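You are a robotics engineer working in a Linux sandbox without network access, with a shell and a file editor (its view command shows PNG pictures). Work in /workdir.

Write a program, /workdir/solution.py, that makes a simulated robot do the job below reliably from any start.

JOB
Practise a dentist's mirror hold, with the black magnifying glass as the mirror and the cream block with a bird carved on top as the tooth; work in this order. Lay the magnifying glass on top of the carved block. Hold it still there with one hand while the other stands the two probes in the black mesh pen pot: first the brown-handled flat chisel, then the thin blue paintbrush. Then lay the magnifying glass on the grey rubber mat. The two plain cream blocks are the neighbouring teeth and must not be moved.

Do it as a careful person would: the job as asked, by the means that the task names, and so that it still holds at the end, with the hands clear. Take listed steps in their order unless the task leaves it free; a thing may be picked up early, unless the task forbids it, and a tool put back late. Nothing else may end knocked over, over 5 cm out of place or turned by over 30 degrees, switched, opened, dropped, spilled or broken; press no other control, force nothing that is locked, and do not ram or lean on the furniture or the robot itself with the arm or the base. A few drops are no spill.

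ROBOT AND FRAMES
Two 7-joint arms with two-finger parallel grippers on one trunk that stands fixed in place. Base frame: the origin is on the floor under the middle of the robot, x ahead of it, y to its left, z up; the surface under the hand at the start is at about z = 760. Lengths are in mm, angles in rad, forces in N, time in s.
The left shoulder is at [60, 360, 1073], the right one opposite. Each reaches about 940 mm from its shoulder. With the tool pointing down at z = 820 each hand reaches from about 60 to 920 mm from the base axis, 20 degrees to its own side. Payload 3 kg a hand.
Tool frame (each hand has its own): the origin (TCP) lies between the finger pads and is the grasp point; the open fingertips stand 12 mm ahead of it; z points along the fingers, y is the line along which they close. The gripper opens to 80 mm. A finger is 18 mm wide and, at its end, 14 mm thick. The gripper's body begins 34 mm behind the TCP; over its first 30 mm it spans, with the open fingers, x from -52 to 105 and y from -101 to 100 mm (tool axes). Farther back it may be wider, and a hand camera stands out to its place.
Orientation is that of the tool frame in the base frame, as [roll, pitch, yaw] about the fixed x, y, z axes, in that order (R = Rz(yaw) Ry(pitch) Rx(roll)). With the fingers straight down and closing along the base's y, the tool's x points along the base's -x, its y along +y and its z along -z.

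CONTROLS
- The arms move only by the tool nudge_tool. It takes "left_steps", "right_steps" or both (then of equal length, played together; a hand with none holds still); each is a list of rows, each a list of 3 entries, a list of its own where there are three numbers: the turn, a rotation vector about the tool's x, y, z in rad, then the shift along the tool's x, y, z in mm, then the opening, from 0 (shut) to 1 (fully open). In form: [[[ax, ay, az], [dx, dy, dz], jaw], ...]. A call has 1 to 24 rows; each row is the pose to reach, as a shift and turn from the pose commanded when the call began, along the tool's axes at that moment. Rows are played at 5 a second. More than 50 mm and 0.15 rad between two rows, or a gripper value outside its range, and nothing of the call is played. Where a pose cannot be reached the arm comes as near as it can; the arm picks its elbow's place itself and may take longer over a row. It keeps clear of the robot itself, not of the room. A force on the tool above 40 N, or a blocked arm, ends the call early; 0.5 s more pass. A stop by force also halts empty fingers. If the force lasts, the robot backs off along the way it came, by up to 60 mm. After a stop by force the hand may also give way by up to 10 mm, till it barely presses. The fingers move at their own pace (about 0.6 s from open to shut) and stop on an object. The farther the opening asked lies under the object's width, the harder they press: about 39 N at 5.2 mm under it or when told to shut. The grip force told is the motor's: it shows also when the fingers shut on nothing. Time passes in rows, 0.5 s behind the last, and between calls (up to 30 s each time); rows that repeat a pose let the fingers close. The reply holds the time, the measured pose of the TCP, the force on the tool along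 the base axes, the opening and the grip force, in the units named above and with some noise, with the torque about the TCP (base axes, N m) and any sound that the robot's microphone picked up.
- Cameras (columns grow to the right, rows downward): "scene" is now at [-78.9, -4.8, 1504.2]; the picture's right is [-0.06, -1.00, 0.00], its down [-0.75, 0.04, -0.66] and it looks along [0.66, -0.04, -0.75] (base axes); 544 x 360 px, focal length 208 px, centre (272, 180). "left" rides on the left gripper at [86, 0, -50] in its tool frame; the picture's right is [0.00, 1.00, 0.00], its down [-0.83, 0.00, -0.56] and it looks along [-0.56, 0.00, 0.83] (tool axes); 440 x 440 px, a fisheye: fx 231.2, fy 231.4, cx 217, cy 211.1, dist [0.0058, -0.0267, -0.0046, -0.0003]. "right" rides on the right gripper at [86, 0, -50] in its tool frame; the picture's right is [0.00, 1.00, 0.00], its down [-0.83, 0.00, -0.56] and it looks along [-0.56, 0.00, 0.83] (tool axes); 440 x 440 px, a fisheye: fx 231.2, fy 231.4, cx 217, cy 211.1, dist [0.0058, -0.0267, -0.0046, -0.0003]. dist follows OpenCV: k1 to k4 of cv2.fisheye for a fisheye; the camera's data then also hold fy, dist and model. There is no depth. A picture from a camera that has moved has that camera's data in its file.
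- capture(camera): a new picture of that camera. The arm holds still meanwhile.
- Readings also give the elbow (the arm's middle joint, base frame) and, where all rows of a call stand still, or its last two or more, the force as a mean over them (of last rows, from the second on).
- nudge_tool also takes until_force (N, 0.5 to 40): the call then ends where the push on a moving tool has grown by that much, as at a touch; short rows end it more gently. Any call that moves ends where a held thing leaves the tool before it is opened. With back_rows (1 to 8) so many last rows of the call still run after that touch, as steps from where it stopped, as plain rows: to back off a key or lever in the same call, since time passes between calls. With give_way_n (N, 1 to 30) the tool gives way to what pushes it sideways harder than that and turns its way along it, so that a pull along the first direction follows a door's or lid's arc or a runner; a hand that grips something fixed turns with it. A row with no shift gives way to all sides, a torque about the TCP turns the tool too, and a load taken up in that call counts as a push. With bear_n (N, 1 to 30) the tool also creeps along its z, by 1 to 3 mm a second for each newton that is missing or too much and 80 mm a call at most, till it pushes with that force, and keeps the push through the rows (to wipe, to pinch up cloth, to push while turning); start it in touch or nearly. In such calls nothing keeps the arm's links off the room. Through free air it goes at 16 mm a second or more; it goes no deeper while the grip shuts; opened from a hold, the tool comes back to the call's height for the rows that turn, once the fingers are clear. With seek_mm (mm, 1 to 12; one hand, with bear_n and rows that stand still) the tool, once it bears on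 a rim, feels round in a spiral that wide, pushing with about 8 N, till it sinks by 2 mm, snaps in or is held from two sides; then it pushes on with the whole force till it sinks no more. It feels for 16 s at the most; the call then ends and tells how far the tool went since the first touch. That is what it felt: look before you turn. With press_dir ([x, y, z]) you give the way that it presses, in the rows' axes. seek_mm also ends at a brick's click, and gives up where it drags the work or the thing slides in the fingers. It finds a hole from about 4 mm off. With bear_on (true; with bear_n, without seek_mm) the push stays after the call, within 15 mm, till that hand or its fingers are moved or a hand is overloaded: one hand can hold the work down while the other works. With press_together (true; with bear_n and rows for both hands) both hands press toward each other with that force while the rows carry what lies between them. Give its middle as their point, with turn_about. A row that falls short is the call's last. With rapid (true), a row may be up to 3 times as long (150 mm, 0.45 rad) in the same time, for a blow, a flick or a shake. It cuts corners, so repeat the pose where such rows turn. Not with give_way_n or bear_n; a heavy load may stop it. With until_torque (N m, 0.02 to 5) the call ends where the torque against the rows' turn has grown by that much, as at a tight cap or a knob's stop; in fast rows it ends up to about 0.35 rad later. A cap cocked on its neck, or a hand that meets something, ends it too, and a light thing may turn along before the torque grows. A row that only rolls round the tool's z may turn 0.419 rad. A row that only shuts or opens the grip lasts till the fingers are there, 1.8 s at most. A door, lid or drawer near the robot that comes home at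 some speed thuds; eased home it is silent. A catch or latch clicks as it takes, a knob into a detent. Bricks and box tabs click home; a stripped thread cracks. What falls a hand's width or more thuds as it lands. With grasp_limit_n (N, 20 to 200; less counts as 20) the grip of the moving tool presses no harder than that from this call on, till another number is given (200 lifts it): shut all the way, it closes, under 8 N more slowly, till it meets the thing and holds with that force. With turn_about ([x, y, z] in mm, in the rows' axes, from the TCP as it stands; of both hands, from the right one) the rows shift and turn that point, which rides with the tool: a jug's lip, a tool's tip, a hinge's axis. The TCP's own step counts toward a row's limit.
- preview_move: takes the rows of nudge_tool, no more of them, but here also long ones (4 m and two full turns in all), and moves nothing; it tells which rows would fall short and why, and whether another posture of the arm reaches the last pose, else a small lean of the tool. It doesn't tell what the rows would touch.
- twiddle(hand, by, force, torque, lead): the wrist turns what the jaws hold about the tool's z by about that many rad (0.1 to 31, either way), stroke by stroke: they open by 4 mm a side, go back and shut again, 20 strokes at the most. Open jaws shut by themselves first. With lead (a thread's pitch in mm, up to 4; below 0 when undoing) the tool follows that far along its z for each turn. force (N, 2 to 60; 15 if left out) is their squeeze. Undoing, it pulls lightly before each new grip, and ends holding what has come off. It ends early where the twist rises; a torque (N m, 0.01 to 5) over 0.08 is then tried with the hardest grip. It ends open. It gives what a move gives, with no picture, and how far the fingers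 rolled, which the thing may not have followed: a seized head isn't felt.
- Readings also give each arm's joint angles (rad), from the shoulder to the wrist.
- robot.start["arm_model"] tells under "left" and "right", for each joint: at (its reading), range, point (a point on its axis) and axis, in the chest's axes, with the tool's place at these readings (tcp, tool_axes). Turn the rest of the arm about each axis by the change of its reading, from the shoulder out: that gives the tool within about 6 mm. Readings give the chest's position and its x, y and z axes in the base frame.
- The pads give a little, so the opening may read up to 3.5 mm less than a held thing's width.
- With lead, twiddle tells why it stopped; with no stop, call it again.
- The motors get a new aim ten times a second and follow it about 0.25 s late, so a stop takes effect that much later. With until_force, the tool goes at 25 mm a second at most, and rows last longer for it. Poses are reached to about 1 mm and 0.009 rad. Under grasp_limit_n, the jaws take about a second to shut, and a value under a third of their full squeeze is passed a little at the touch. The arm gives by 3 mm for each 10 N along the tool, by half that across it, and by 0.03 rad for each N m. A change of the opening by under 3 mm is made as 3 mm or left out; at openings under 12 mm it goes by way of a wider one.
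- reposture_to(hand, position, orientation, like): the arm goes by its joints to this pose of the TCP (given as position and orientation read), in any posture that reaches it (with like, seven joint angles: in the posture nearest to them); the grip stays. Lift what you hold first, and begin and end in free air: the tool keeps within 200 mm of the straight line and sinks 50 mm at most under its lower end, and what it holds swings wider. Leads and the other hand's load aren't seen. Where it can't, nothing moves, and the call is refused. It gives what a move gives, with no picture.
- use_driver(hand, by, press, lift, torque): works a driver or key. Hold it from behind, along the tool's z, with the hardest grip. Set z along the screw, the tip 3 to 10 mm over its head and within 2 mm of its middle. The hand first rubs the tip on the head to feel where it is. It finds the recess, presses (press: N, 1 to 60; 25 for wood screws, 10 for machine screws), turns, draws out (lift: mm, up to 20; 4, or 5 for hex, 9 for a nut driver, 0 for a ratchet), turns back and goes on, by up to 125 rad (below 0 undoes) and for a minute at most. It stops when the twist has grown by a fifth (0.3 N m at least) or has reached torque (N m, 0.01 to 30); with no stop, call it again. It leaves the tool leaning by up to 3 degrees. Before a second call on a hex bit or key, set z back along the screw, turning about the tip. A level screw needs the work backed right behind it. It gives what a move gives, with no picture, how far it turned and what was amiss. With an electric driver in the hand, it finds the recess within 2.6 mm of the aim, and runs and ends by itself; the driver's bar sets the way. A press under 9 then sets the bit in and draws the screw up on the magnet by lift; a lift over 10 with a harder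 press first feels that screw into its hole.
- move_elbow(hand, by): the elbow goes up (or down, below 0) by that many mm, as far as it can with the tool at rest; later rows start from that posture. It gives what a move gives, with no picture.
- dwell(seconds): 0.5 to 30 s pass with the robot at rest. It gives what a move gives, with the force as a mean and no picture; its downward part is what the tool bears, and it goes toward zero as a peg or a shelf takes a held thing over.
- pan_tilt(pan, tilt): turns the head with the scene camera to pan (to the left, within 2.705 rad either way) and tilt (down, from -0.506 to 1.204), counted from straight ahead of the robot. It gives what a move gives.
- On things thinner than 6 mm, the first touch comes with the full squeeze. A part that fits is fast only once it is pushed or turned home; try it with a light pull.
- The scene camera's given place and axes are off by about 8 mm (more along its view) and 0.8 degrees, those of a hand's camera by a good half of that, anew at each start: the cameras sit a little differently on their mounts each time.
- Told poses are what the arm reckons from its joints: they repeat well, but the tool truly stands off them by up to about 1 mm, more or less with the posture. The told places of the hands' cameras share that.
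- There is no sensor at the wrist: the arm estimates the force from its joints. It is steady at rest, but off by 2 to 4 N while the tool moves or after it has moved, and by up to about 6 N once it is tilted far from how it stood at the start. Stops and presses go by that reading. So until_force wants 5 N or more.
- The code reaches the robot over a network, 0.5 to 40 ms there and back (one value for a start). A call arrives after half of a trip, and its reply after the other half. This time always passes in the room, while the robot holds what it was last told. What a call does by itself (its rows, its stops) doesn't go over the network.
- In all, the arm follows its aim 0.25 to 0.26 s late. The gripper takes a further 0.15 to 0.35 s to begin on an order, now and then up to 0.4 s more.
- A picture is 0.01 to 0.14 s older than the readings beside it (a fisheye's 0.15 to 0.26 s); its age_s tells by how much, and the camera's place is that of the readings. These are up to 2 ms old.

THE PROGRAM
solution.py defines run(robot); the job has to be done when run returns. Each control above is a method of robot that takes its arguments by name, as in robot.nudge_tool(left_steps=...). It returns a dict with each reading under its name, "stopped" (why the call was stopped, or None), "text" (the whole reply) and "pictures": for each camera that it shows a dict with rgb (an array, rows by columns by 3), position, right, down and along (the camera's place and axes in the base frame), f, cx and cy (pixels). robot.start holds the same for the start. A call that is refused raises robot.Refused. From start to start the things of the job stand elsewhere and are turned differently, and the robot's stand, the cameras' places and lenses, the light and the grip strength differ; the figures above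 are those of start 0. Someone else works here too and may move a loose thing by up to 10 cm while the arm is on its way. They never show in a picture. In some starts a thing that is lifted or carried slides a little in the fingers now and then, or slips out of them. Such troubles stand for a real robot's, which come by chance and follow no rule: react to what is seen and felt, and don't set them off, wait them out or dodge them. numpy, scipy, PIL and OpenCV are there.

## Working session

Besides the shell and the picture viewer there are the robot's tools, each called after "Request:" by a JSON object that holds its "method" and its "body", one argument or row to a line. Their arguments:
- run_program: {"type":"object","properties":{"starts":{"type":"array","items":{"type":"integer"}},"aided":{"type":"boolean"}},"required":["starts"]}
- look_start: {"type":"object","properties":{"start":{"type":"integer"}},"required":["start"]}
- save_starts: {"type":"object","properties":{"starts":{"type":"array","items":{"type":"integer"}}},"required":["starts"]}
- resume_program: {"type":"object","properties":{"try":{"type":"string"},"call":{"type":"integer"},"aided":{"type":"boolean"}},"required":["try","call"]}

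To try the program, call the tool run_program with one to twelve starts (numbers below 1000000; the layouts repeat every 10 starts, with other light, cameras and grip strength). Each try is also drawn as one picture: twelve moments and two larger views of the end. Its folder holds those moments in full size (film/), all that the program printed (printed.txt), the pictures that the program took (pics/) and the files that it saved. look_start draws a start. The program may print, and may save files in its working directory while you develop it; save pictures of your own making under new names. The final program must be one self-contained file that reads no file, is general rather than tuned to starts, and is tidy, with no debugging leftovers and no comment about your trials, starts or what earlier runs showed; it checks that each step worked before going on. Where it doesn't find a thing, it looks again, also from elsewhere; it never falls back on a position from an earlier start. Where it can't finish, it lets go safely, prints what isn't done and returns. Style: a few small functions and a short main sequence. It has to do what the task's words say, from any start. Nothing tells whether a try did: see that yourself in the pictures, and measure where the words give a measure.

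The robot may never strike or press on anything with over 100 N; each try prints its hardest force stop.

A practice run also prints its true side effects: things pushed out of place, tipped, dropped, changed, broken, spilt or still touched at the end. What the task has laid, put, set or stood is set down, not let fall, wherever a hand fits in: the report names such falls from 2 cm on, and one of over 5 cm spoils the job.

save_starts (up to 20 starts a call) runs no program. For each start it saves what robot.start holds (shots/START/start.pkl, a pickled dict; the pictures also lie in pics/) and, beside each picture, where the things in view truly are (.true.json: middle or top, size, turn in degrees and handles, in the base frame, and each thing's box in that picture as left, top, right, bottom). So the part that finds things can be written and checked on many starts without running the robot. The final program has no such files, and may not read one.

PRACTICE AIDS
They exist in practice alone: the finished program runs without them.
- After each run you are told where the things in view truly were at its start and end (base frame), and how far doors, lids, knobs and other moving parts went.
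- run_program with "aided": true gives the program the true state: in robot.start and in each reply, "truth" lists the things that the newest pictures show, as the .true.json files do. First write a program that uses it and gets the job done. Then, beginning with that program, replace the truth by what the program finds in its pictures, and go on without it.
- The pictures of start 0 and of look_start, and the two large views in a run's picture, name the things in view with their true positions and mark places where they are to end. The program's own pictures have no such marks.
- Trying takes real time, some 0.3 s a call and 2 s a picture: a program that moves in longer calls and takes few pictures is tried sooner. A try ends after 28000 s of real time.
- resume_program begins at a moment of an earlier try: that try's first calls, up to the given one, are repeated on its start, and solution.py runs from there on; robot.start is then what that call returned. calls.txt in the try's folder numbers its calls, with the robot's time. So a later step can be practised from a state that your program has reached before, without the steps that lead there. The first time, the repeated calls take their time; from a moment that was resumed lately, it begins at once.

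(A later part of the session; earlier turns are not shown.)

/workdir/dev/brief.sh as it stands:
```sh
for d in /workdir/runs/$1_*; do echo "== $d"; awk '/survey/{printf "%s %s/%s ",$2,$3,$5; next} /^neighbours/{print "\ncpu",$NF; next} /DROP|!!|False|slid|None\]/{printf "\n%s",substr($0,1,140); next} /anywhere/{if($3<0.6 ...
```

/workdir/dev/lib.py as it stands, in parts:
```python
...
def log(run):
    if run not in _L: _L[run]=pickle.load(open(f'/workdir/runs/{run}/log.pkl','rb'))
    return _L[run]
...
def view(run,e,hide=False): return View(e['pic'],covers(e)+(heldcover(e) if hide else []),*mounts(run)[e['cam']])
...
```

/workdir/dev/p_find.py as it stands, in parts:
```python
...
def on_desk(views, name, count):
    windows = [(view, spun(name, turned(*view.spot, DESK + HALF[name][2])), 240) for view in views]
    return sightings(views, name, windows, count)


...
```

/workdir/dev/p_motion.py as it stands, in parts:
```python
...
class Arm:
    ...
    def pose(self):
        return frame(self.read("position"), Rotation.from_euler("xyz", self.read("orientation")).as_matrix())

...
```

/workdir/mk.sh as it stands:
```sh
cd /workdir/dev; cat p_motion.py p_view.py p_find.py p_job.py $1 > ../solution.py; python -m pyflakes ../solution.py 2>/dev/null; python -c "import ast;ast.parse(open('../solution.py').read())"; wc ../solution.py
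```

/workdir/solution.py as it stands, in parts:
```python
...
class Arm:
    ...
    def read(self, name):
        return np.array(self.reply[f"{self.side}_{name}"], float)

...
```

View /workdir/runs/026_start40/film.png

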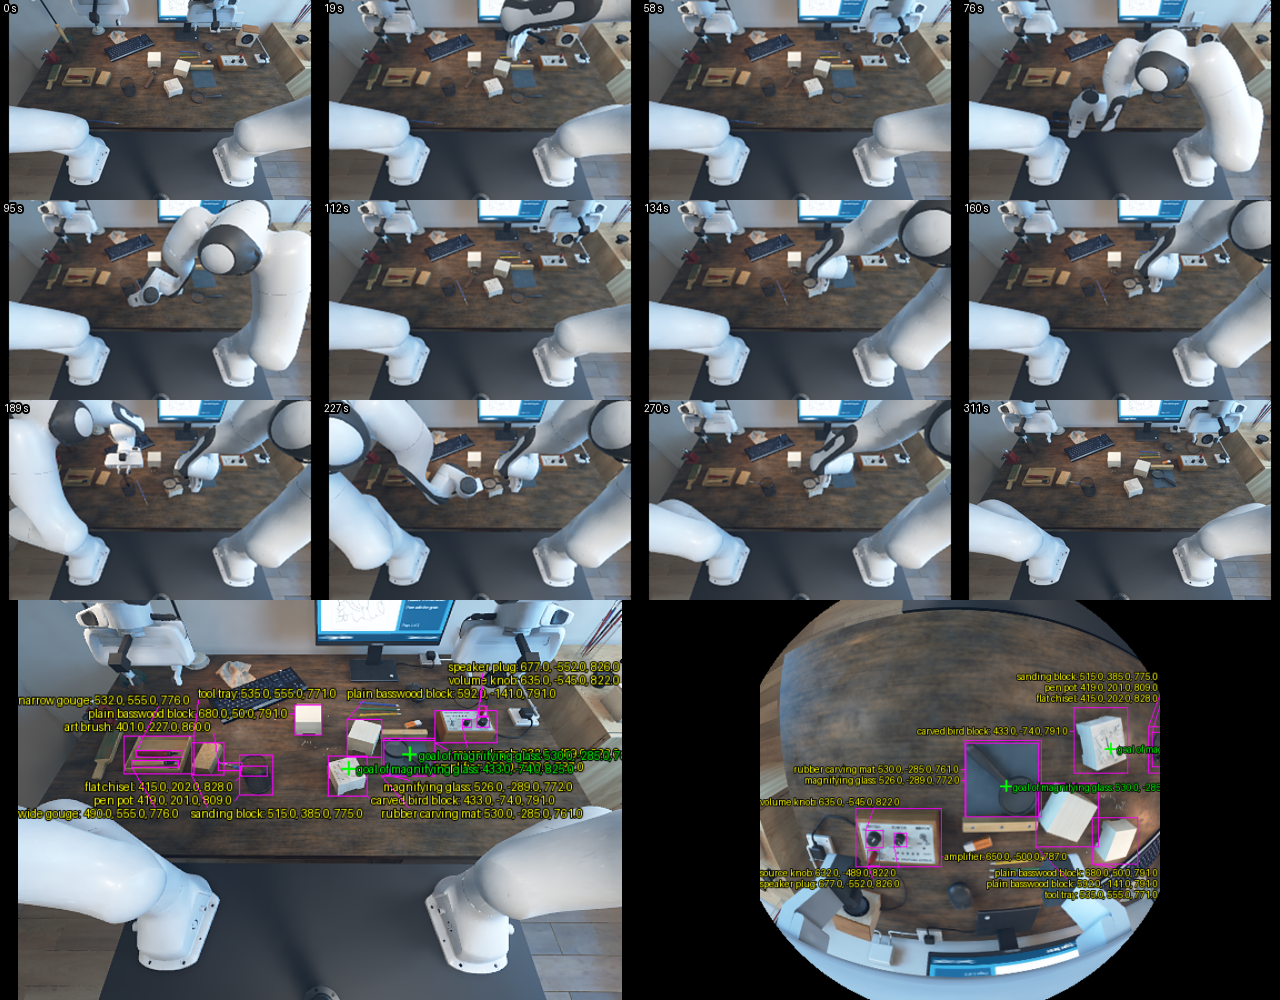

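Request:
{"method": "run_program", "body": {
  "starts": [41,45,47,48,49,52,56,59],
  "aided": true
}}

```text
start 41: the program ran to its end; ended at 272 s after 218 calls; force stops 0; side effects: none; picture: runs/027_start41/film.png
truly, at the start (base frame, mm): magnifying glass middle [353.0, -448.0, 769.0], turned -32.0 degrees; carved bird block middle [516.0, -146.0, 791.0], turned -6.0 degrees; flat chisel middle [559.0, 71.0, 771.0], turned -25.0 degrees; pen pot middle [393.0, 207.0, 809.0], turned 57.0 degrees; art brush middle [292.0, -51.0, 765.0], turned 60.0 degrees; rubber carving mat middle [565.0, -314.0, 761.0], turned 81.0 degrees; plain basswood block middle [730.0, 50.0, 791.0], turned -90.0 degrees; plain basswood block middle [698.0, -139.0, 791.0], turned -16.0 degrees
truly, at the end (base frame, mm): magnifying glass middle [555.0, -320.0, 772.0], turned 34.0 degrees; carved bird block middle [516.0, -146.0, 791.0], turned -6.0 degrees; flat chisel middle [390.0, 209.0, 828.0], turned -38.0 degrees; pen pot middle [393.0, 207.0, 809.0], turned 57.0 degrees; art brush middle [362.0, 213.0, 860.0], turned 146.0 degrees; rubber carving mat middle [565.0, -314.0, 761.0], turned 81.0 degrees; plain basswood block middle [730.0, 50.0, 791.0], turned -90.0 degrees; plain basswood block middle [698.0, -139.0, 791.0], turned -16.0 degrees; sanding block middle [565.0, 385.0, 775.0], turned -10.0 degrees; source knob middle [682.0, -489.0, 822.0], turned to 0.0 degrees (shut 0.0, open 70.0); wide gouge middle [540.0, 555.0, 776.0], turned -88.0 degrees; narrow gouge middle [582.0, 555.0, 776.0], turned -92.0 degrees; volume knob middle [685.0, -545.0, 822.0], turned to 0.0 degrees (shut 0.0, open 270.0); tool tray middle [585.0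, 555.0, 771.0], turned -90.0 degrees; amplifier middle [700.0, -500.0, 787.0], turned -90.0 degrees; speaker plug middle [727.0, -553.0, 826.0], turned -90.0 degrees
truly, parts that move: space bar slides from 0 (shut) to 3 (open) mm: -0 at the start, -0 to -0 on the way, -0 at the end; alt key slides from 0 (shut) to 3 (open) mm: -0 at the start, -0 to -0 on the way, -0 at the end; function key slides from 0 (shut) to 3 (open) mm: -0 at the start, -0 to -0 on the way, -0 at the end; letter c key slides from 0 (shut) to 3 (open) mm: -0 at the start, -0 to -0 on the way, -0 at the end; letter v key slides from 0 (shut) to 3 (open) mm: -0 at the start, -0 to -0 on the way, -0 at the end; control key slides from 0 (shut) to 3 (open) mm: -0 at the start, -0 to -0 on the way, -0 at the end; letter x key slides from 0 (shut) to 3 (open) mm: -0 at the start, -0 to -0 on the way, -0 at the end; letter b key slides from 0 (shut) to 3 (open) mm: -0 at the start, -0 to -0 on the way, -0 at the end
The job is done.

start 45: the program ran to its end; ended at 261 s after 202 calls; force stops 0; side effects: none; picture: runs/027_start45/film.png
truly, at the start (base frame, mm): magnifying glass middle [427.0, -354.0, 769.0], turned -117.0 degrees; carved bird block middle [531.0, -91.0, 791.0], turned -103.0 degrees; flat chisel middle [609.0, 71.0, 771.0], turned -25.0 degrees; pen pot middle [428.0, 444.0, 809.0], turned -79.0 degrees; art brush middle [374.0, 70.0, 765.0], turned 79.0 degrees; rubber carving mat middle [630.0, -285.0, 761.0], turned -87.0 degrees; plain basswood block middle [683.0, 190.0, 791.0], turned -47.0 degrees; plain basswood block middle [730.0, -125.0, 791.0], turned -172.0 degrees; sanding block middle [615.0, 385.0, 775.0], turned -10.0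 degrees; amplifier power switch middle [729.0, -439.0, 823.0], turned to -22.0 degrees (shut -22.0, open 22.0); alt key middle [840.0, 322.0, 776.0], slid to -0.0 (shut 0.0, open 3.0); function key middle [827.0, 342.0, 776.0], slid to -0.0 (shut 0.0, open 3.0); control key middle [815.0, 362.0, 776.0], slid to -0.0 (shut 0.0, open 3.0); space bar middle [879.0, 261.0, 776.0], slid to -0.0 (shut 0.0, open 3.0); letter z key middle [852.0, 338.0, 778.0], slid to -0.0 (shut 0.0, open 3.0); letter x key middle [863.0, 322.0, 778.0], slid to -0.0 (shut 0.0, open 3.0)
truly, at the end (base frame, mm): magnifying glass middle [625.0, -280.0, 772.0], turned -41.0 degrees; carved bird block middle [531.0, -91.0, 791.0], turned -103.0 degrees; flat chisel middle [444.0, 448.0, 834.0], turned -164.0 degrees; pen pot middle [428.0, 444.0, 809.0], turned -79.0 degrees; art brush middle [402.0, 430.0, 858.0], turned -137.0 degrees; rubber carving mat middle [630.0, -285.0, 761.0], turned -87.0 degrees; plain basswood block middle [683.0, 190.0, 791.0], turned -47.0 degrees; plain basswood block middle [730.0, -125.0, 791.0], turned -172.0 degrees; sanding block middle [615.0, 385.0, 775.0], turned -10.0 degrees; wide gouge middle [590.0, 555.0, 776.0], turned -88.0 degrees; source knob middle [732.0, -489.0, 822.0], turned to 0.0 degrees (shut 0.0, open 70.0); narrow gouge middle [632.0, 555.0, 776.0], turned -92.0 degrees; tool tray middle [635.0, 555.0, 771.0], turned -90.0 degrees; volume knob middle [735.0, -545.0, 822.0], turned to 0.0 degrees (shut 0.0, open 270.0); amplifier middle [750.0, -500.0, 787.0], turned -90.0 degrees; speaker plug middle [777.0, -553.0, 826.0], turned -90.0 degrees
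truly, parts that move: amplifier power switch turns from -22 (shut) to 22 (open) degrees: -22 at the start, -22 to -22 on the way, -22 at the end; alt key slides from 0 (shut) to 3 (open) mm: -0 at the start, -0 to -0 on the way, -0 at the end; function key slides from 0 (shut) to 3 (open) mm: -0 at the start, -0 to -0 on the way, -0 at the end; control key slides from 0 (shut) to 3 (open) mm: -0 at the start, -0 to -0 on the way, -0 at the end; space bar slides from 0 (shut) to 3 (open) mm: -0 at the start, -0 to -0 on the way, -0 at the end; letter z key slides from 0 (shut) to 3 (open) mm: -0 at the start, -0 to -0 on the way, -0 at the end; letter x key slides from 0 (shut) to 3 (open) mm: -0 at the start, -0 to -0 on the way, -0 at the end; source knob turns from 0 (shut) to 70 (open) degrees: 0 at the start, 0 to 0 on the way, 0 at the end
The job is done.

start 47: the program ran to its end; ended at 254 s after 200 calls; force stops 0; side effects: none; picture: runs/027_start47/film.png
truly, at the start (base frame, mm): magnifying glass middle [350.0, -445.0, 769.0], turned -72.0 degrees; carved bird block middle [526.0, -181.0, 791.0], turned -171.0 degrees; flat chisel middle [559.0, 71.0, 771.0], turned -25.0 degrees; pen pot middle [411.0, 263.0, 809.0], turned 100.0 degrees; art brush middle [383.0, 23.0, 765.0], turned -53.0 degrees; rubber carving mat middle [585.0, -321.0, 761.0], turned -178.0 degrees; plain basswood block middle [730.0, 50.0, 791.0], turned -90.0 degrees; plain basswood block middle [693.0, -122.0, 791.0], turned 112.0 degrees
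truly, at the end (base frame, mm): magnifying glass middle [578.0, -328.0, 772.0], turned 46.0 degrees; carved bird block middle [526.0, -181.0, 791.0], turned -171.0 degrees; flat chisel middle [392.0, 257.0, 837.0], turned 23.0 degrees; pen pot middle [411.0, 263.0, 809.0], turned 100.0 degrees; art brush middle [442.0, 269.0, 857.0], turned 27.0 degrees; rubber carving mat middle [585.0, -321.0, 761.0], turned -178.0 degrees; plain basswood block middle [730.0, 50.0, 791.0], turned -90.0 degrees; plain basswood block middle [693.0, -122.0, 791.0], turned 112.0 degrees; sanding block middle [565.0, 385.0, 775.0], turned -10.0 degrees; source knob middle [682.0, -489.0, 822.0], turned to 0.0 degrees (shut 0.0, open 70.0); wide gouge middle [540.0, 555.0, 776.0], turned -88.0 degrees; narrow gouge middle [582.0, 555.0, 776.0], turned -92.0 degrees; volume knob middle [685.0, -545.0, 822.0], turned to 0.0 degrees (shut 0.0, open 270.0); tool tray middle [585.0, 555.0, 771.0], turned -90.0 degrees; amplifier middle [700.0, -500.0, 787.0], turned -90.0 degrees; eraser middle [730.0, -330.0, 766.0], turned -70.0 degrees
truly, parts that move: space bar slides from 0 (shut) to 3 (open) mm: -0 at the start, -0 to -0 on the way, -0 at the end; alt key slides from 0 (shut) to 3 (open) mm: -0 at the start, -0 to -0 on the way, -0 at the end; function key slides from 0 (shut) to 3 (open) mm: -0 at the start, -0 to -0 on the way, -0 at the end; letter c key slides from 0 (shut) to 3 (open) mm: -0 at the start, -0 to -0 on the way, -0 at the end; control key slides from 0 (shut) to 3 (open) mm: -0 at the start, -0 to -0 on the way, -0 at the end; letter v key slides from 0 (shut) to 3 (open) mm: -0 at the start, -0 to -0 on the way, -0 at the end; letter x key slides from 0 (shut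) to 3 (open) mm: -0 at the start, -0 to -0 on the way, -0 at the end; letter b key slides from 0 (shut) to 3 (open) mm: -0 at the start, -0 to -0 on the way, -0 at the end
The job is done.

start 48: the program ran to its end; ended at 254 s after 203 calls; force stops 0; side effects: none; picture: runs/027_start48/film.png
truly, at the start (base frame, mm): magnifying glass middle [378.0, -320.0, 769.0], turned -16.0 degrees; carved bird block middle [641.0, -78.0, 791.0], turned -174.0 degrees; flat chisel middle [609.0, 121.0, 771.0], turned -25.0 degrees; pen pot middle [414.0, 483.0, 809.0], turned -172.0 degrees; art brush middle [323.0, 183.0, 765.0], turned 106.0 degrees; rubber carving mat middle [623.0, -277.0, 761.0], turned -90.0 degrees; plain basswood block middle [780.0, 100.0, 791.0], turned -90.0 degrees; plain basswood block middle [761.0, -111.0, 791.0], turned 85.0 degrees; eraser middle [780.0, -280.0, 766.0], turned -70.0 degrees; pencil middle [836.0, -171.0, 764.0], turned -87.0 degrees; source knob middle [732.0, -439.0, 822.0], turned to 0.0 degrees (shut 0.0, open 70.0); pencil middle [865.0, -170.0, 764.0], turned -92.0 degrees; sanding block middle [615.0, 435.0, 775.0], turned -10.0 degrees; pencil middle [894.0, -171.0, 764.0], turned -97.0 degrees; amplifier middle [750.0, -450.0, 787.0], turned -90.0 degrees
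truly, at the end (base frame, mm): magnifying glass middle [619.0, -272.0, 772.0], turned -44.0 degrees; carved bird block middle [641.0, -78.0, 791.0], turned -174.0 degrees; flat chisel middle [409.0, 485.0, 828.0], turned 19.0 degrees; pen pot middle [414.0, 483.0, 809.0], turned -172.0 degrees; art brush middle [392.0, 461.0, 858.0], turned -153.0 degrees; rubber carving mat middle [623.0, -277.0, 761.0], turned -90.0 degrees; plain basswood block middle [780.0, 100.0, 791.0], turned -90.0 degrees; plain basswood block middle [761.0, -111.0, 791.0], turned 85.0 degrees; sanding block middle [615.0, 435.0, 775.0], turned -10.0 degrees; source knob middle [732.0, -439.0, 822.0], turned to 0.0 degrees (shut 0.0, open 70.0); volume knob middle [735.0, -495.0, 822.0], turned to 0.0 degrees (shut 0.0, open 270.0); wide gouge middle [590.0, 605.0, 776.0], turned -88.0 degrees; amplifier middle [750.0, -450.0, 787.0], turned -90.0 degrees; narrow gouge middle [632.0, 605.0, 776.0], turned -92.0 degrees; speaker plug middle [777.0, -503.0, 826.0], turned -90.0 degrees; tool tray middle [635.0, 605.0, 771.0], turned -90.0 degrees
truly, parts that move: source knob turns from 0 (shut) to 70 (open) degrees: 0 at the start, 0 to 0 on the way, 0 at the end; space bar slides from 0 (shut) to 3 (open) mm: -0 at the start, -0 to -0 on the way, -0 at the end; alt key slides from 0 (shut) to 3 (open) mm: -0 at the start, -0 to -0 on the way, -0 at the end; function key slides from 0 (shut) to 3 (open) mm: -0 at the start, -0 to -0 on the way, -0 at the end; alt graph key slides from 0 (shut) to 3 (open) mm: -0 at the start, -0 to -0 on the way, -0 at the end; letter v key slides from 0 (shut) to 3 (open) mm: -0 at the start, -0 to -0 on the way, -0 at the end; letter b key slides from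 0 (shut) to 3 (open) mm: -0 at the start, -0 to -0 on the way, -0 at the end; amplifier power switch turns from -22 (shut) to 22 (open) degrees: -22 at the start, -22 to -22 on the way, -22 at the end
The job is done.

start 49: the program ran to its end; ended at 269 s after 217 calls; force stops 0; side effects: none; picture: runs/027_start49/film.png
truly, at the start (base frame, mm): magnifying glass middle [359.0, -150.0, 769.0], turned 154.0 degrees; carved bird block middle [586.0, -150.0, 791.0], turned 165.0 degrees; flat chisel middle [559.0, 71.0, 771.0], turned -25.0 degrees; pen pot middle [329.0, 439.0, 809.0], turned 158.0 degrees; art brush middle [363.0, 56.0, 765.0], turned -117.0 degrees; rubber carving mat middle [554.0, -300.0, 761.0], turned 80.0 degrees; plain basswood block middle [730.0, 50.0, 791.0], turned -90.0 degrees; plain basswood block middle [710.0, -100.0, 791.0], turned -90.0 degrees; sanding block middle [565.0, 385.0, 775.0], turned -10.0 degrees; amplifier power switch middle [679.0, -439.0, 823.0], turned to -22.0 degrees (shut -22.0, open 22.0); eraser middle [730.0, -330.0, 766.0], turned -70.0 degrees; pencil middle [786.0, -220.0, 764.0], turned -87.0 degrees; source knob middle [682.0, -489.0, 822.0], turned to 0.0 degrees (shut 0.0, open 70.0); pencil middle [815.0, -220.0, 764.0], turned -92.0 degrees; control key middle [765.0, 362.0, 776.0], slid to -0.0 (shut 0.0, open 3.0); function key middle [777.0, 342.0, 776.0], slid to -0.0 (shut 0.0, open 3.0)
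truly, at the end (base frame, mm): magnifying glass middle [550.0, -304.0, 772.0], turned 34.0 degrees; carved bird block middle [586.0, -150.0, 791.0], turned 165.0 degrees; flat chisel middle [332.0, 443.0, 827.0], turned -145.0 degrees; pen pot middle [329.0, 439.0, 809.0], turned 158.0 degrees; art brush middle [315.0, 411.0, 859.0], turned -136.0 degrees; rubber carving mat middle [554.0, -300.0, 761.0], turned 80.0 degrees; plain basswood block middle [730.0, 50.0, 791.0], turned -90.0 degrees; plain basswood block middle [710.0, -100.0, 791.0], turned -90.0 degrees; sanding block middle [565.0, 385.0, 775.0], turned -10.0 degrees; source knob middle [682.0, -489.0, 822.0], turned to 0.0 degrees (shut 0.0, open 70.0); wide gouge middle [540.0, 555.0, 776.0], turned -88.0 degrees; narrow gouge middle [582.0, 555.0, 776.0], turned -92.0 degrees; volume knob middle [685.0, -545.0, 822.0], turned to 0.0 degrees (shut 0.0, open 270.0); tool tray middle [585.0, 555.0, 771.0], turned -90.0 degrees; amplifier middle [700.0, -500.0, 787.0], turned -90.0 degrees; speaker plug middle [727.0, -552.0, 826.0], turned -90.0 degrees
truly, parts that move: amplifier power switch turns from -22 (shut) to 22 (open) degrees: -22 at the start, -22 to -22 on the way, -22 at the end; source knob turns from 0 (shut) to 70 (open) degrees: 0 at the start, 0 to 0 on the way, 0 at the end; control key slides from 0 (shut) to 3 (open) mm: -0 at the start, -0 to -0 on the way, -0 at the end; function key slides from 0 (shut) to 3 (open) mm: -0 at the start, -0 to -0 on the way, -0 at the end; volume knob turns from 0 (shut) to 270 (open) degrees: 0 at the start, 0 to 0 on the way, 0 at the end; space bar slides from 0 (shut) to 3 (open) mm: -0 at the start, -0 to -0 on the way, -0 at the end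; alt key slides from 0 (shut) to 3 (open) mm: -0 at the start, -0 to -0 on the way, -0 at the end; letter c key slides from 0 (shut) to 3 (open) mm: -0 at the start, -0 to -0 on the way, -0 at the end
The job is done.

start 52: the program ran to its end; ended at 257 s after 201 calls; force stops 0; side effects: none; picture: runs/027_start52/film.png
truly, at the start (base frame, mm): magnifying glass middle [324.0, -206.0, 769.0], turned 103.0 degrees; carved bird block middle [568.0, -98.0, 791.0], turned 87.0 degrees; flat chisel middle [609.0, 121.0, 771.0], turned -25.0 degrees; pen pot middle [321.0, 378.0, 809.0], turned -92.0 degrees; art brush middle [449.0, 8.0, 765.0], turned 108.0 degrees; rubber carving mat middle [538.0, -284.0, 761.0], turned -82.0 degrees; plain basswood block middle [780.0, 100.0, 791.0], turned -90.0 degrees; plain basswood block middle [696.0, -92.0, 791.0], turned 23.0 degrees; amplifier power switch middle [729.0, -389.0, 823.0], turned to -22.0 degrees (shut -22.0, open 22.0); sanding block middle [615.0, 435.0, 775.0], turned -10.0 degrees; source knob middle [732.0, -439.0, 822.0], turned to 0.0 degrees (shut 0.0, open 70.0); space bar middle [879.0, 311.0, 776.0], slid to -0.0 (shut 0.0, open 3.0); alt key middle [840.0, 372.0, 776.0], slid to -0.0 (shut 0.0, open 3.0); function key middle [827.0, 392.0, 776.0], slid to -0.0 (shut 0.0, open 3.0); eraser middle [780.0, -280.0, 766.0], turned -70.0 degrees; control key middle [815.0, 412.0, 776.0], slid to -0.0 (shut 0.0, open 3.0)
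truly, at the end (base frame, mm): magnifying glass middle [536.0, -283.0, 772.0], turned -39.0 degrees; carved bird block middle [568.0, -98.0, 791.0], turned 87.0 degrees; flat chisel middle [318.0, 379.0, 828.0], turned 3.0 degrees; pen pot middle [322.0, 378.0, 809.0], turned -92.0 degrees; art brush middle [294.0, 364.0, 859.0], turned -174.0 degrees; rubber carving mat middle [538.0, -284.0, 761.0], turned -82.0 degrees; plain basswood block middle [780.0, 100.0, 791.0], turned -90.0 degrees; plain basswood block middle [696.0, -92.0, 791.0], turned 23.0 degrees; sanding block middle [615.0, 435.0, 775.0], turned -10.0 degrees; source knob middle [732.0, -439.0, 822.0], turned to 0.0 degrees (shut 0.0, open 70.0); volume knob middle [735.0, -495.0, 822.0], turned to 0.0 degrees (shut 0.0, open 270.0); wide gouge middle [590.0, 605.0, 776.0], turned -88.0 degrees; amplifier middle [750.0, -450.0, 787.0], turned -90.0 degrees; speaker plug middle [777.0, -503.0, 826.0], turned -90.0 degrees; narrow gouge middle [632.0, 605.0, 776.0], turned -92.0 degrees; tool tray middle [635.0, 605.0, 771.0], turned -90.0 degrees
truly, parts that move: amplifier power switch turns from -22 (shut) to 22 (open) degrees: -22 at the start, -22 to -22 on the way, -22 at the end; source knob turns from 0 (shut) to 70 (open) degrees: 0 at the start, 0 to 0 on the way, 0 at the end; space bar slides from 0 (shut) to 3 (open) mm: -0 at the start, -0 to -0 on the way, -0 at the end; alt key slides from 0 (shut) to 3 (open) mm: -0 at the start, -0 to -0 on the way, -0 at the end; function key slides from 0 (shut) to 3 (open) mm: -0 at the start, -0 to -0 on the way, -0 at the end; control key slides from 0 (shut) to 3 (open) mm: -0 at the start, -0 to -0 on the way, -0 at the end; alt graph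 key slides from 0 (shut) to 3 (open) mm: -0 at the start, -0 to -0 on the way, -0 at the end; letter v key slides from 0 (shut) to 3 (open) mm: -0 at the start, -0 to -0 on the way, -0 at the end
The job is done.

start 56: the program ran to its end; ended at 253 s after 200 calls; force stops 0; side effects: none; picture: runs/027_start56/film.png
truly, at the start (base frame, mm): magnifying glass middle [274.0, -140.0, 769.0], turned 123.0 degrees; carved bird block middle [465.0, -59.0, 791.0], turned -145.0 degrees; flat chisel middle [509.0, 71.0, 771.0], turned -25.0 degrees; pen pot middle [359.0, 316.0, 809.0], turned 73.0 degrees; art brush middle [362.0, 131.0, 765.0], turned -80.0 degrees; rubber carving mat middle [530.0, -285.0, 761.0], turned -87.0 degrees; plain basswood block middle [680.0, 50.0, 791.0], turned -90.0 degrees; plain basswood block middle [639.0, -133.0, 791.0], turned 49.0 degrees; amplifier power switch middle [629.0, -439.0, 823.0], turned to -22.0 degrees (shut -22.0, open 22.0); alt key middle [740.0, 322.0, 776.0], slid to -0.0 (shut 0.0, open 3.0); function key middle [727.0, 342.0, 776.0], slid to -0.0 (shut 0.0, open 3.0); sanding block middle [515.0, 385.0, 775.0], turned -10.0 degrees; control key middle [715.0, 362.0, 776.0], slid to -0.0 (shut 0.0, open 3.0); letter z key middle [752.0, 338.0, 778.0], slid to -0.0 (shut 0.0, open 3.0); letter x key middle [763.0, 322.0, 778.0], slid to -0.0 (shut 0.0, open 3.0); shift key middle [736.0, 364.0, 778.0], slid to -0.0 (shut 0.0, open 3.0)
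truly, at the end (base frame, mm): magnifying glass middle [524.0, -278.0, 772.0], turned -43.0 degrees; carved bird block middle [465.0, -59.0, 791.0], turned -145.0 degrees; flat chisel middle [364.0, 313.0, 827.0], turned 174.0 degrees; pen pot middle [359.0, 316.0, 809.0], turned 73.0 degrees; art brush middle [328.0, 309.0, 860.0], turned -140.0 degrees; rubber carving mat middle [530.0, -285.0, 761.0], turned -87.0 degrees; plain basswood block middle [680.0, 50.0, 791.0], turned -90.0 degrees; plain basswood block middle [639.0, -133.0, 791.0], turned 49.0 degrees; sanding block middle [515.0, 385.0, 775.0], turned -10.0 degrees; source knob middle [632.0, -489.0, 822.0], turned to 0.0 degrees (shut 0.0, open 70.0); volume knob middle [635.0, -545.0, 822.0], turned to 0.0 degrees (shut 0.0, open 270.0); wide gouge middle [490.0, 555.0, 776.0], turned -88.0 degrees; narrow gouge middle [532.0, 555.0, 776.0], turned -92.0 degrees; amplifier middle [650.0, -500.0, 787.0], turned -90.0 degrees; tool tray middle [535.0, 555.0, 771.0], turned -90.0 degrees; eraser middle [680.0, -330.0, 766.0], turned -70.0 degrees
truly, parts that move: amplifier power switch turns from -22 (shut) to 22 (open) degrees: -22 at the start, -22 to -22 on the way, -22 at the end; alt key slides from 0 (shut) to 3 (open) mm: -0 at the start, -0 to -0 on the way, -0 at the end; function key slides from 0 (shut) to 3 (open) mm: -0 at the start, -0 to -0 on the way, -0 at the end; control key slides from 0 (shut) to 3 (open) mm: -0 at the start, -0 to -0 on the way, -0 at the end; letter z key slides from 0 (shut) to 3 (open) mm: -0 at the start, -0 to -0 on the way, -0 at the end; letter x key slides from 0 (shut) to 3 (open) mm: -0 at the start, -0 to -0 on the way, -0 at the end; shift key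 slides from 0 (shut) to 3 (open) mm: -0 at the start, -0 to -0 on the way, -0 at the end; source knob turns from 0 (shut) to 70 (open) degrees: 0 at the start, 0 to 0 on the way, 0 at the end
The job is done.

start 59: the program ran to its end; ended at 271 s after 217 calls; force stops 0; side effects: none; picture: runs/027_start59/film.png
truly, at the start (base frame, mm): magnifying glass middle [359.0, -150.0, 769.0], turned 154.0 degrees; carved bird block middle [586.0, -150.0, 791.0], turned 165.0 degrees; flat chisel middle [559.0, 71.0, 771.0], turned -25.0 degrees; pen pot middle [329.0, 439.0, 809.0], turned 158.0 degrees; art brush middle [363.0, 56.0, 765.0], turned -117.0 degrees; rubber carving mat middle [554.0, -300.0, 761.0], turned 80.0 degrees; plain basswood block middle [730.0, 50.0, 791.0], turned -90.0 degrees; plain basswood block middle [710.0, -100.0, 791.0], turned -90.0 degrees; sanding block middle [565.0, 385.0, 775.0], turned -10.0 degrees; amplifier power switch middle [679.0, -439.0, 823.0], turned to -22.0 degrees (shut -22.0, open 22.0); control key middle [765.0, 362.0, 776.0], slid to -0.0 (shut 0.0, open 3.0); function key middle [777.0, 342.0, 776.0], slid to -0.0 (shut 0.0, open 3.0); source knob middle [682.0, -489.0, 822.0], turned to 0.0 degrees (shut 0.0, open 70.0); alt key middle [790.0, 322.0, 776.0], slid to -0.0 (shut 0.0, open 3.0); shift key middle [786.0, 364.0, 778.0], slid to -0.0 (shut 0.0, open 3.0); eraser middle [730.0, -330.0, 766.0], turned -70.0 degrees
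truly, at the end (base frame, mm): magnifying glass middle [547.0, -306.0, 772.0], turned 35.0 degrees; carved bird block middle [586.0, -150.0, 791.0], turned 165.0 degrees; flat chisel middle [309.0, 437.0, 837.0], turned 8.0 degrees; pen pot middle [329.0, 439.0, 809.0], turned 159.0 degrees; art brush middle [309.0, 417.0, 857.0], turned -141.0 degrees; rubber carving mat middle [554.0, -300.0, 761.0], turned 80.0 degrees; plain basswood block middle [730.0, 50.0, 791.0], turned -90.0 degrees; plain basswood block middle [710.0, -100.0, 791.0], turned -90.0 degrees; sanding block middle [565.0, 385.0, 775.0], turned -10.0 degrees; source knob middle [682.0, -489.0, 822.0], turned to 0.0 degrees (shut 0.0, open 70.0); wide gouge middle [540.0, 555.0, 776.0], turned -88.0 degrees; narrow gouge middle [582.0, 555.0, 776.0], turned -92.0 degrees; volume knob middle [685.0, -545.0, 822.0], turned to 0.0 degrees (shut 0.0, open 270.0); tool tray middle [585.0, 555.0, 771.0], turned -90.0 degrees; amplifier middle [700.0, -500.0, 787.0], turned -90.0 degrees; speaker plug middle [727.0, -552.0, 826.0], turned -90.0 degrees
truly, parts that move: amplifier power switch turns from -22 (shut) to 22 (open) degrees: -22 at the start, -22 to -22 on the way, -22 at the end; control key slides from 0 (shut) to 3 (open) mm: -0 at the start, -0 to -0 on the way, -0 at the end; function key slides from 0 (shut) to 3 (open) mm: -0 at the start, -0 to -0 on the way, -0 at the end; source knob turns from 0 (shut) to 70 (open) degrees: 0 at the start, 0 to 0 on the way, 0 at the end; alt key slides from 0 (shut) to 3 (open) mm: -0 at the start, -0 to -0 on the way, -0 at the end; shift key slides from 0 (shut) to 3 (open) mm: -0 at the start, -0 to -0 on the way, -0 at the end; volume knob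 turns from 0 (shut) to 270 (open) degrees: 0 at the start, 0 to 0 on the way, 0 at the end; space bar slides from 0 (shut) to 3 (open) mm: -0 at the start, -0 to -0 on the way, -0 at the end
The job is done.
```

```bash
cd /workdir && sh dev/brief.sh 027
```

```text
== /workdir/runs/027_start41
tooth 0.78/0.72 pot 0.76/0.22 mat 0.91/0.53 glass 0.82/0.42 chisel 0.61/0.58 brush 0.81/0.37 
take right glass [] False t 60.0 w 80.0 #11 [ 426. -518.  769.] err [ 5. -2.  0.] yaw -2
cpu 43
== /workdir/runs/027_start45
tooth 0.76/0.77 pot 0.84/0.21 mat 0.93/0.14 glass 0.87/0.36 chisel 0.62/0.28 brush 0.79/0.42 
   slid chisel #26 [2.  0.4 2.2] 3.9 err [ 2.  1. -1.] yaw -5
   anywhere glass 0.59 [ 628. -283.  769.] err [ 3. -3. -3.] yaw -5
cpu 40
== /workdir/runs/027_start47
tooth 0.80/0.77 pot 0.81/0.30 mat 0.91/0.56 glass 0.79/0.49 chisel 0.68/0.54 brush 0.82/0.38 
   slid brush #33 [ 0.9  0.  -8.8] 14.9 err [1. 0. 1.] yaw 0
cpu 39
== /workdir/runs/027_start48
tooth 0.74/0.67 pot 0.75/0.21 mat 0.93/0.17 glass 0.84/0.42 chisel 0.62/0.36 brush 0.83/0.32 
   check take glass 0.29 #20 off 10
   slid chisel #24 [ 5.   1.  -2.2] 6.0 err [ 3. -0. -3.] yaw 0
cpu 40
== /workdir/runs/027_start49
tooth 0.75/0.69 pot 0.64/0.24 mat 0.90/0.54 glass 0.71/0.39 chisel 0.59/0.57 brush 0.73/0.36 
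   slid chisel #25 [ 4.3 -0.2 -1.4] 4.6 err [-1. -2. -2.] yaw -5
   slid chisel #26 [-1.9 -0.3  3.3] 5.1 err [2. 1. 0.] yaw -4
take left brush [] False t 164.1 w 80.1 #31 [293.  -2. 764.] err [-0.  0. -0.] yaw -1
cpu 43
== /workdir/runs/027_start52
tooth 0.77/0.73 pot 0.80/0.22 mat 0.93/0.14 glass 0.70/0.38 chisel 0.61/0.28 brush 0.80/0.35 
cpu 39
== /workdir/runs/027_start56
tooth 0.75/0.74 pot 0.75/0.26 mat 0.92/0.65 glass 0.82/0.43 chisel 0.72/0.56 brush 0.85/0.36 
   slid chisel #25 [ 0.6 -1.4  3. ] 4.7 err [ 2. -1.  1.] yaw 13
   plan cost 2.7 gap 6.3 by 51 heading -140
cpu 39
== /workdir/runs/027_start59
tooth 0.75/0.70 pot 0.62/0.28 mat 0.91/0.64 glass 0.81/0.38 chisel 0.64/0.58 brush 0.81/0.38 
take left chisel [] False t 116.1 w 80.1 #22 [473.  37. 770.] err [-0.  0. -0.] yaw -0
   check put pot -0.02 #29 off 0
cpu 41
```

```bash
cd /workdir && grep -h 'survey chisel' runs/01[5-9]_*/dbg.txt runs/02*_*/dbg.txt 2>/dev/null | awk '{print $3,$5,$3-$5, $7,$8,$9}' | sort -k3 -n | head -8; grep -h 'survey chisel' runs/01[5-9]_*/dbg.txt runs/02*_*/dbg.txt | wc -l; cat dev/lib.py | head -60
```

```text
0.58 0.57 0.01 [-0. -0. -0.]
0.59 0.57 0.02 [-0. -0. -0.]
0.61 0.58 0.03 [ 0. 0.
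0.57 0.53 0.04 [ 1. 1.
0.61 0.57 0.04 [ 0. -0.
0.64 0.58 0.06 [ 1. -1.
0.69 0.62 0.07 [ 0. 0.
0.67 0.58 0.09 [-0. -0. -0.]
34
import sys,pickle,re,time,glob,os
for f in ('p_motion','p_view','p_find','p_job'): exec(open(f'/workdir/dev/{f}.py').read())
sys.path.insert(0,'/workdir/dev'); from mont import mont
KEY={'magnifying glass':'glass','carved bird block':'tooth','flat chisel':'chisel','pen pot':'pot','art brush':'brush','rubber carving mat':'mat','plain basswood block':'block'}
_L={}
def log(run):
    if run not in _L: _L[run]=pickle.load(open(f'/workdir/runs/{run}/log.pkl','rb'))
    return _L[run]
def covers(e):
    return [place(e['pose'],p) for p in [*fingers(e['width'])] + [box((-22, 22), (y, y + 26), (-70, -35)) for y in range(-104, 104, 26)]]
def heldcover(e):
    if not e['holds']: return []
    t=truths(e,e['holds']); P=t[0][0] if t else e['pose']@e['held']; S=SHAPES[e['holds']]
    return [place(P,p) for p in np.array_split(S[np.argsort(S[:,0])],3)]
_M={}
def mounts(run):
    f=f'/workdir/runs/{run}/mounts.pkl'
    if run not in _M:
        if not os.path.exists(f):
            pickle.dump({cam:calib([View(e['pic'],covers(e)) for e in log(run) if e['cam']==cam and e['tag'].startswith('survey')]) for cam in ('left','right')},open(f,'wb'))
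        _M[run]=pickle.load(open(f,'rb'))
    return _M[run]
def calib(V): return mount_error(V),desk_colour(V)
def view(run,e,hide=False): return View(e['pic'],covers(e)+(heldcover(e) if hide else []),*mounts(run)[e['cam']])
def truepose(t,name,near=None):
    H=t['foot_top_z'][1]-t['foot_top_z'][0]; L,_,d=t['size']; dip=0
    if name=='glass': dip=min(t['tilt'],180-t['tilt'])
    elif name in('chisel','brush') and H>d+2.5:
        a=np.arange(0,80,.5); dip=t['tilt'] if name=='chisel' and abs(L*np.sin(t['tilt']*DEG)+.6*d*np.cos(t['tilt']*DEG)-H)<9 else a[np.argmin(np.abs(L*np.sin(a*DEG)+d*np.cos(a*DEG)*(1-.7*np.sin(a*DEG))-H))]
        if name=='brush' and abs(t['tilt']-dip)<9 and dip>60: dip=t['tilt']
    C=[turned(*t['centre'],t['yaw'],s*dip) for s in (1,-1)]
    if near is None or dip>45: return C[name=='brush']
    return min(C,key=lambda c:np.abs(c[:3,0]-near[:3,0]).sum())
def truths(e,name): return [(truepose(t,name,e['pose']@e['held'] if e['holds']==name else None),t) for t in e['truth'] if KEY.get(t['name'])==name]
RUNS=['011_start10','011_start11']+[f'012_start{i}' for i in range(12,20)]+['013_start20','013_start21','015_start22','014_start23','014_start24','014_start25','015_start26','015_start27','017_start28','017_start29','017_start30']
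def draw(run,e,items=(),text=''):
    v=view(run,e); im=np.ascontiguousarray((255*(e['pic']['rgb'][:,:,::-1]/255.)**.75).astype('uint8'))
    for name,P,col in items:
        for x,y in v.pixels(probes(OUTLINES[name][::2],P[None],v.camera[:3,3])[1])[0]:
            if 0<=x<439 and 0<=y<439: im[round(y),round(x)]=col; im[int(y),int(x)+1]=col
    im=np.ascontiguousarray(im[::-1,::-1]); cv2.putText(im,run[-7:]+' '+e['tag']+' '+text,(3,14),0,.42,(0,255,255),1); return im
RUNS+=[f'020_start{i}' for i in (32,33,34,35,37)]+[f'023_start{i}' for i in (102,103,106,109)]
def frompics(run):
    import json
    F=[f for f in sorted(glob.glob(f'/workdir/runs/{run}/pics/*.png')) if '/000_' not in f]; L=[]
    cam=frame([86,0,-50],Rotation.from_matrix(np.array([[0,1,0],[-.829,0,-.559],[-.559,0,.829]]).T).as_matrix())
    s=pickle.load(open('/workdir/shots/0/start.pkl','rb')); p=s['pictures']['left']
    cam=np.linalg.inv(frame(s['left_position'],Rotation.from_euler('xyz',s['left_orientation']).as_matrix()))@frame(p['position'],np.array([p[k] for k in('right','down','along')]).T)
    for k,f in enumerate(F):
        p=json.load(open(f[:-4]+'.json')); p['rgb']=cv2.imread(f)[:,:,::-1].copy()
        pose=frame(p['position'],np.array([p[k] for k in('right','down','along')]).T)@np.linalg.inv(cam); pose[:3,:3]=Rotation.from_matrix(pose[:3,:3]).as_matrix()
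        L.append(dict(tag='survey' if k<10 else '',cam=f.split('_')[-1][:-4],pic=p,pose=pose,width=80,truth=[],holds=None))
    _L[run]=L; return L
```

```bash
cd /workdir && cat > dev/marg.py <<'E'
import sys; sys.path.insert(0,'/workdir/dev')
from lib import *
from multiprocessing import Pool
def one(run):
    L=log(run); V=[view(run,e) for e in L if e['tag'].startswith('survey')][:10]
    out=run
    for name in ('chisel','brush','glass','mat','pot'):
        r=on_desk(V,name,20); key=lambda s:s.score-max(np.hypot(*s.pose[:2,3])-720,0)/500
        n=[s for s in r if np.linalg.norm((s.pose-r[0].pose)[:2,3])>30]
        if n and key(r[0])-key(n[0])<.22: out+=f' | {name} {key(r[0]):.2f} next {key(n[0]):.2f} at {n[0].pose[:2,3].round()}'
    return out
runs=[os.path.basename(d) for d in sorted(glob.glob('/workdir/runs/02[067]_*')) if os.path.exists(d+'/log.pkl')]
with Pool(4) as p:
    for o in p.imap(one,runs):
        if '|' in o: print(o,flush=True)
print(len(runs))
E
nproc; OMP_NUM_THREADS=1 timeout 550 python dev/marg.py
```

```text
2
020_start33 | chisel 0.54 next 0.35 at [382. 109.]
18
```

```bash
cd /workdir && sh mk.sh && awk 'length>120' solution.py; grep -n -i -E 'truth|dbg|pickle|open\(|#' solution.py; python - <<'E'
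import ast,re
src=open('/workdir/solution.py').read(); t=ast.parse(src)
names=[n.name for n in ast.walk(t) if isinstance(n,(ast.FunctionDef,ast.ClassDef))]
for n in t.body:
    if isinstance(n,ast.Assign):
        for x in ast.walk(n.targets[0]):
            if isinstance(x,ast.Name): names.append(x.id)
    if isinstance(n,(ast.Import,ast.ImportFrom)): names+= [a.asname or a.name for a in n.names]
print([n for n in set(names) if len(re.findall(r'\b'+n+r'\b',src))<2])
E
```

```text
  924  6061 47417 ../solution.py
35:# Geometry
102:# Arms
240:# Pictures
331:# Finding things
333:# A paint is a colour, told against that of the desk, and how much a step in each of its three parts counts.
564:# The job
['run']
```

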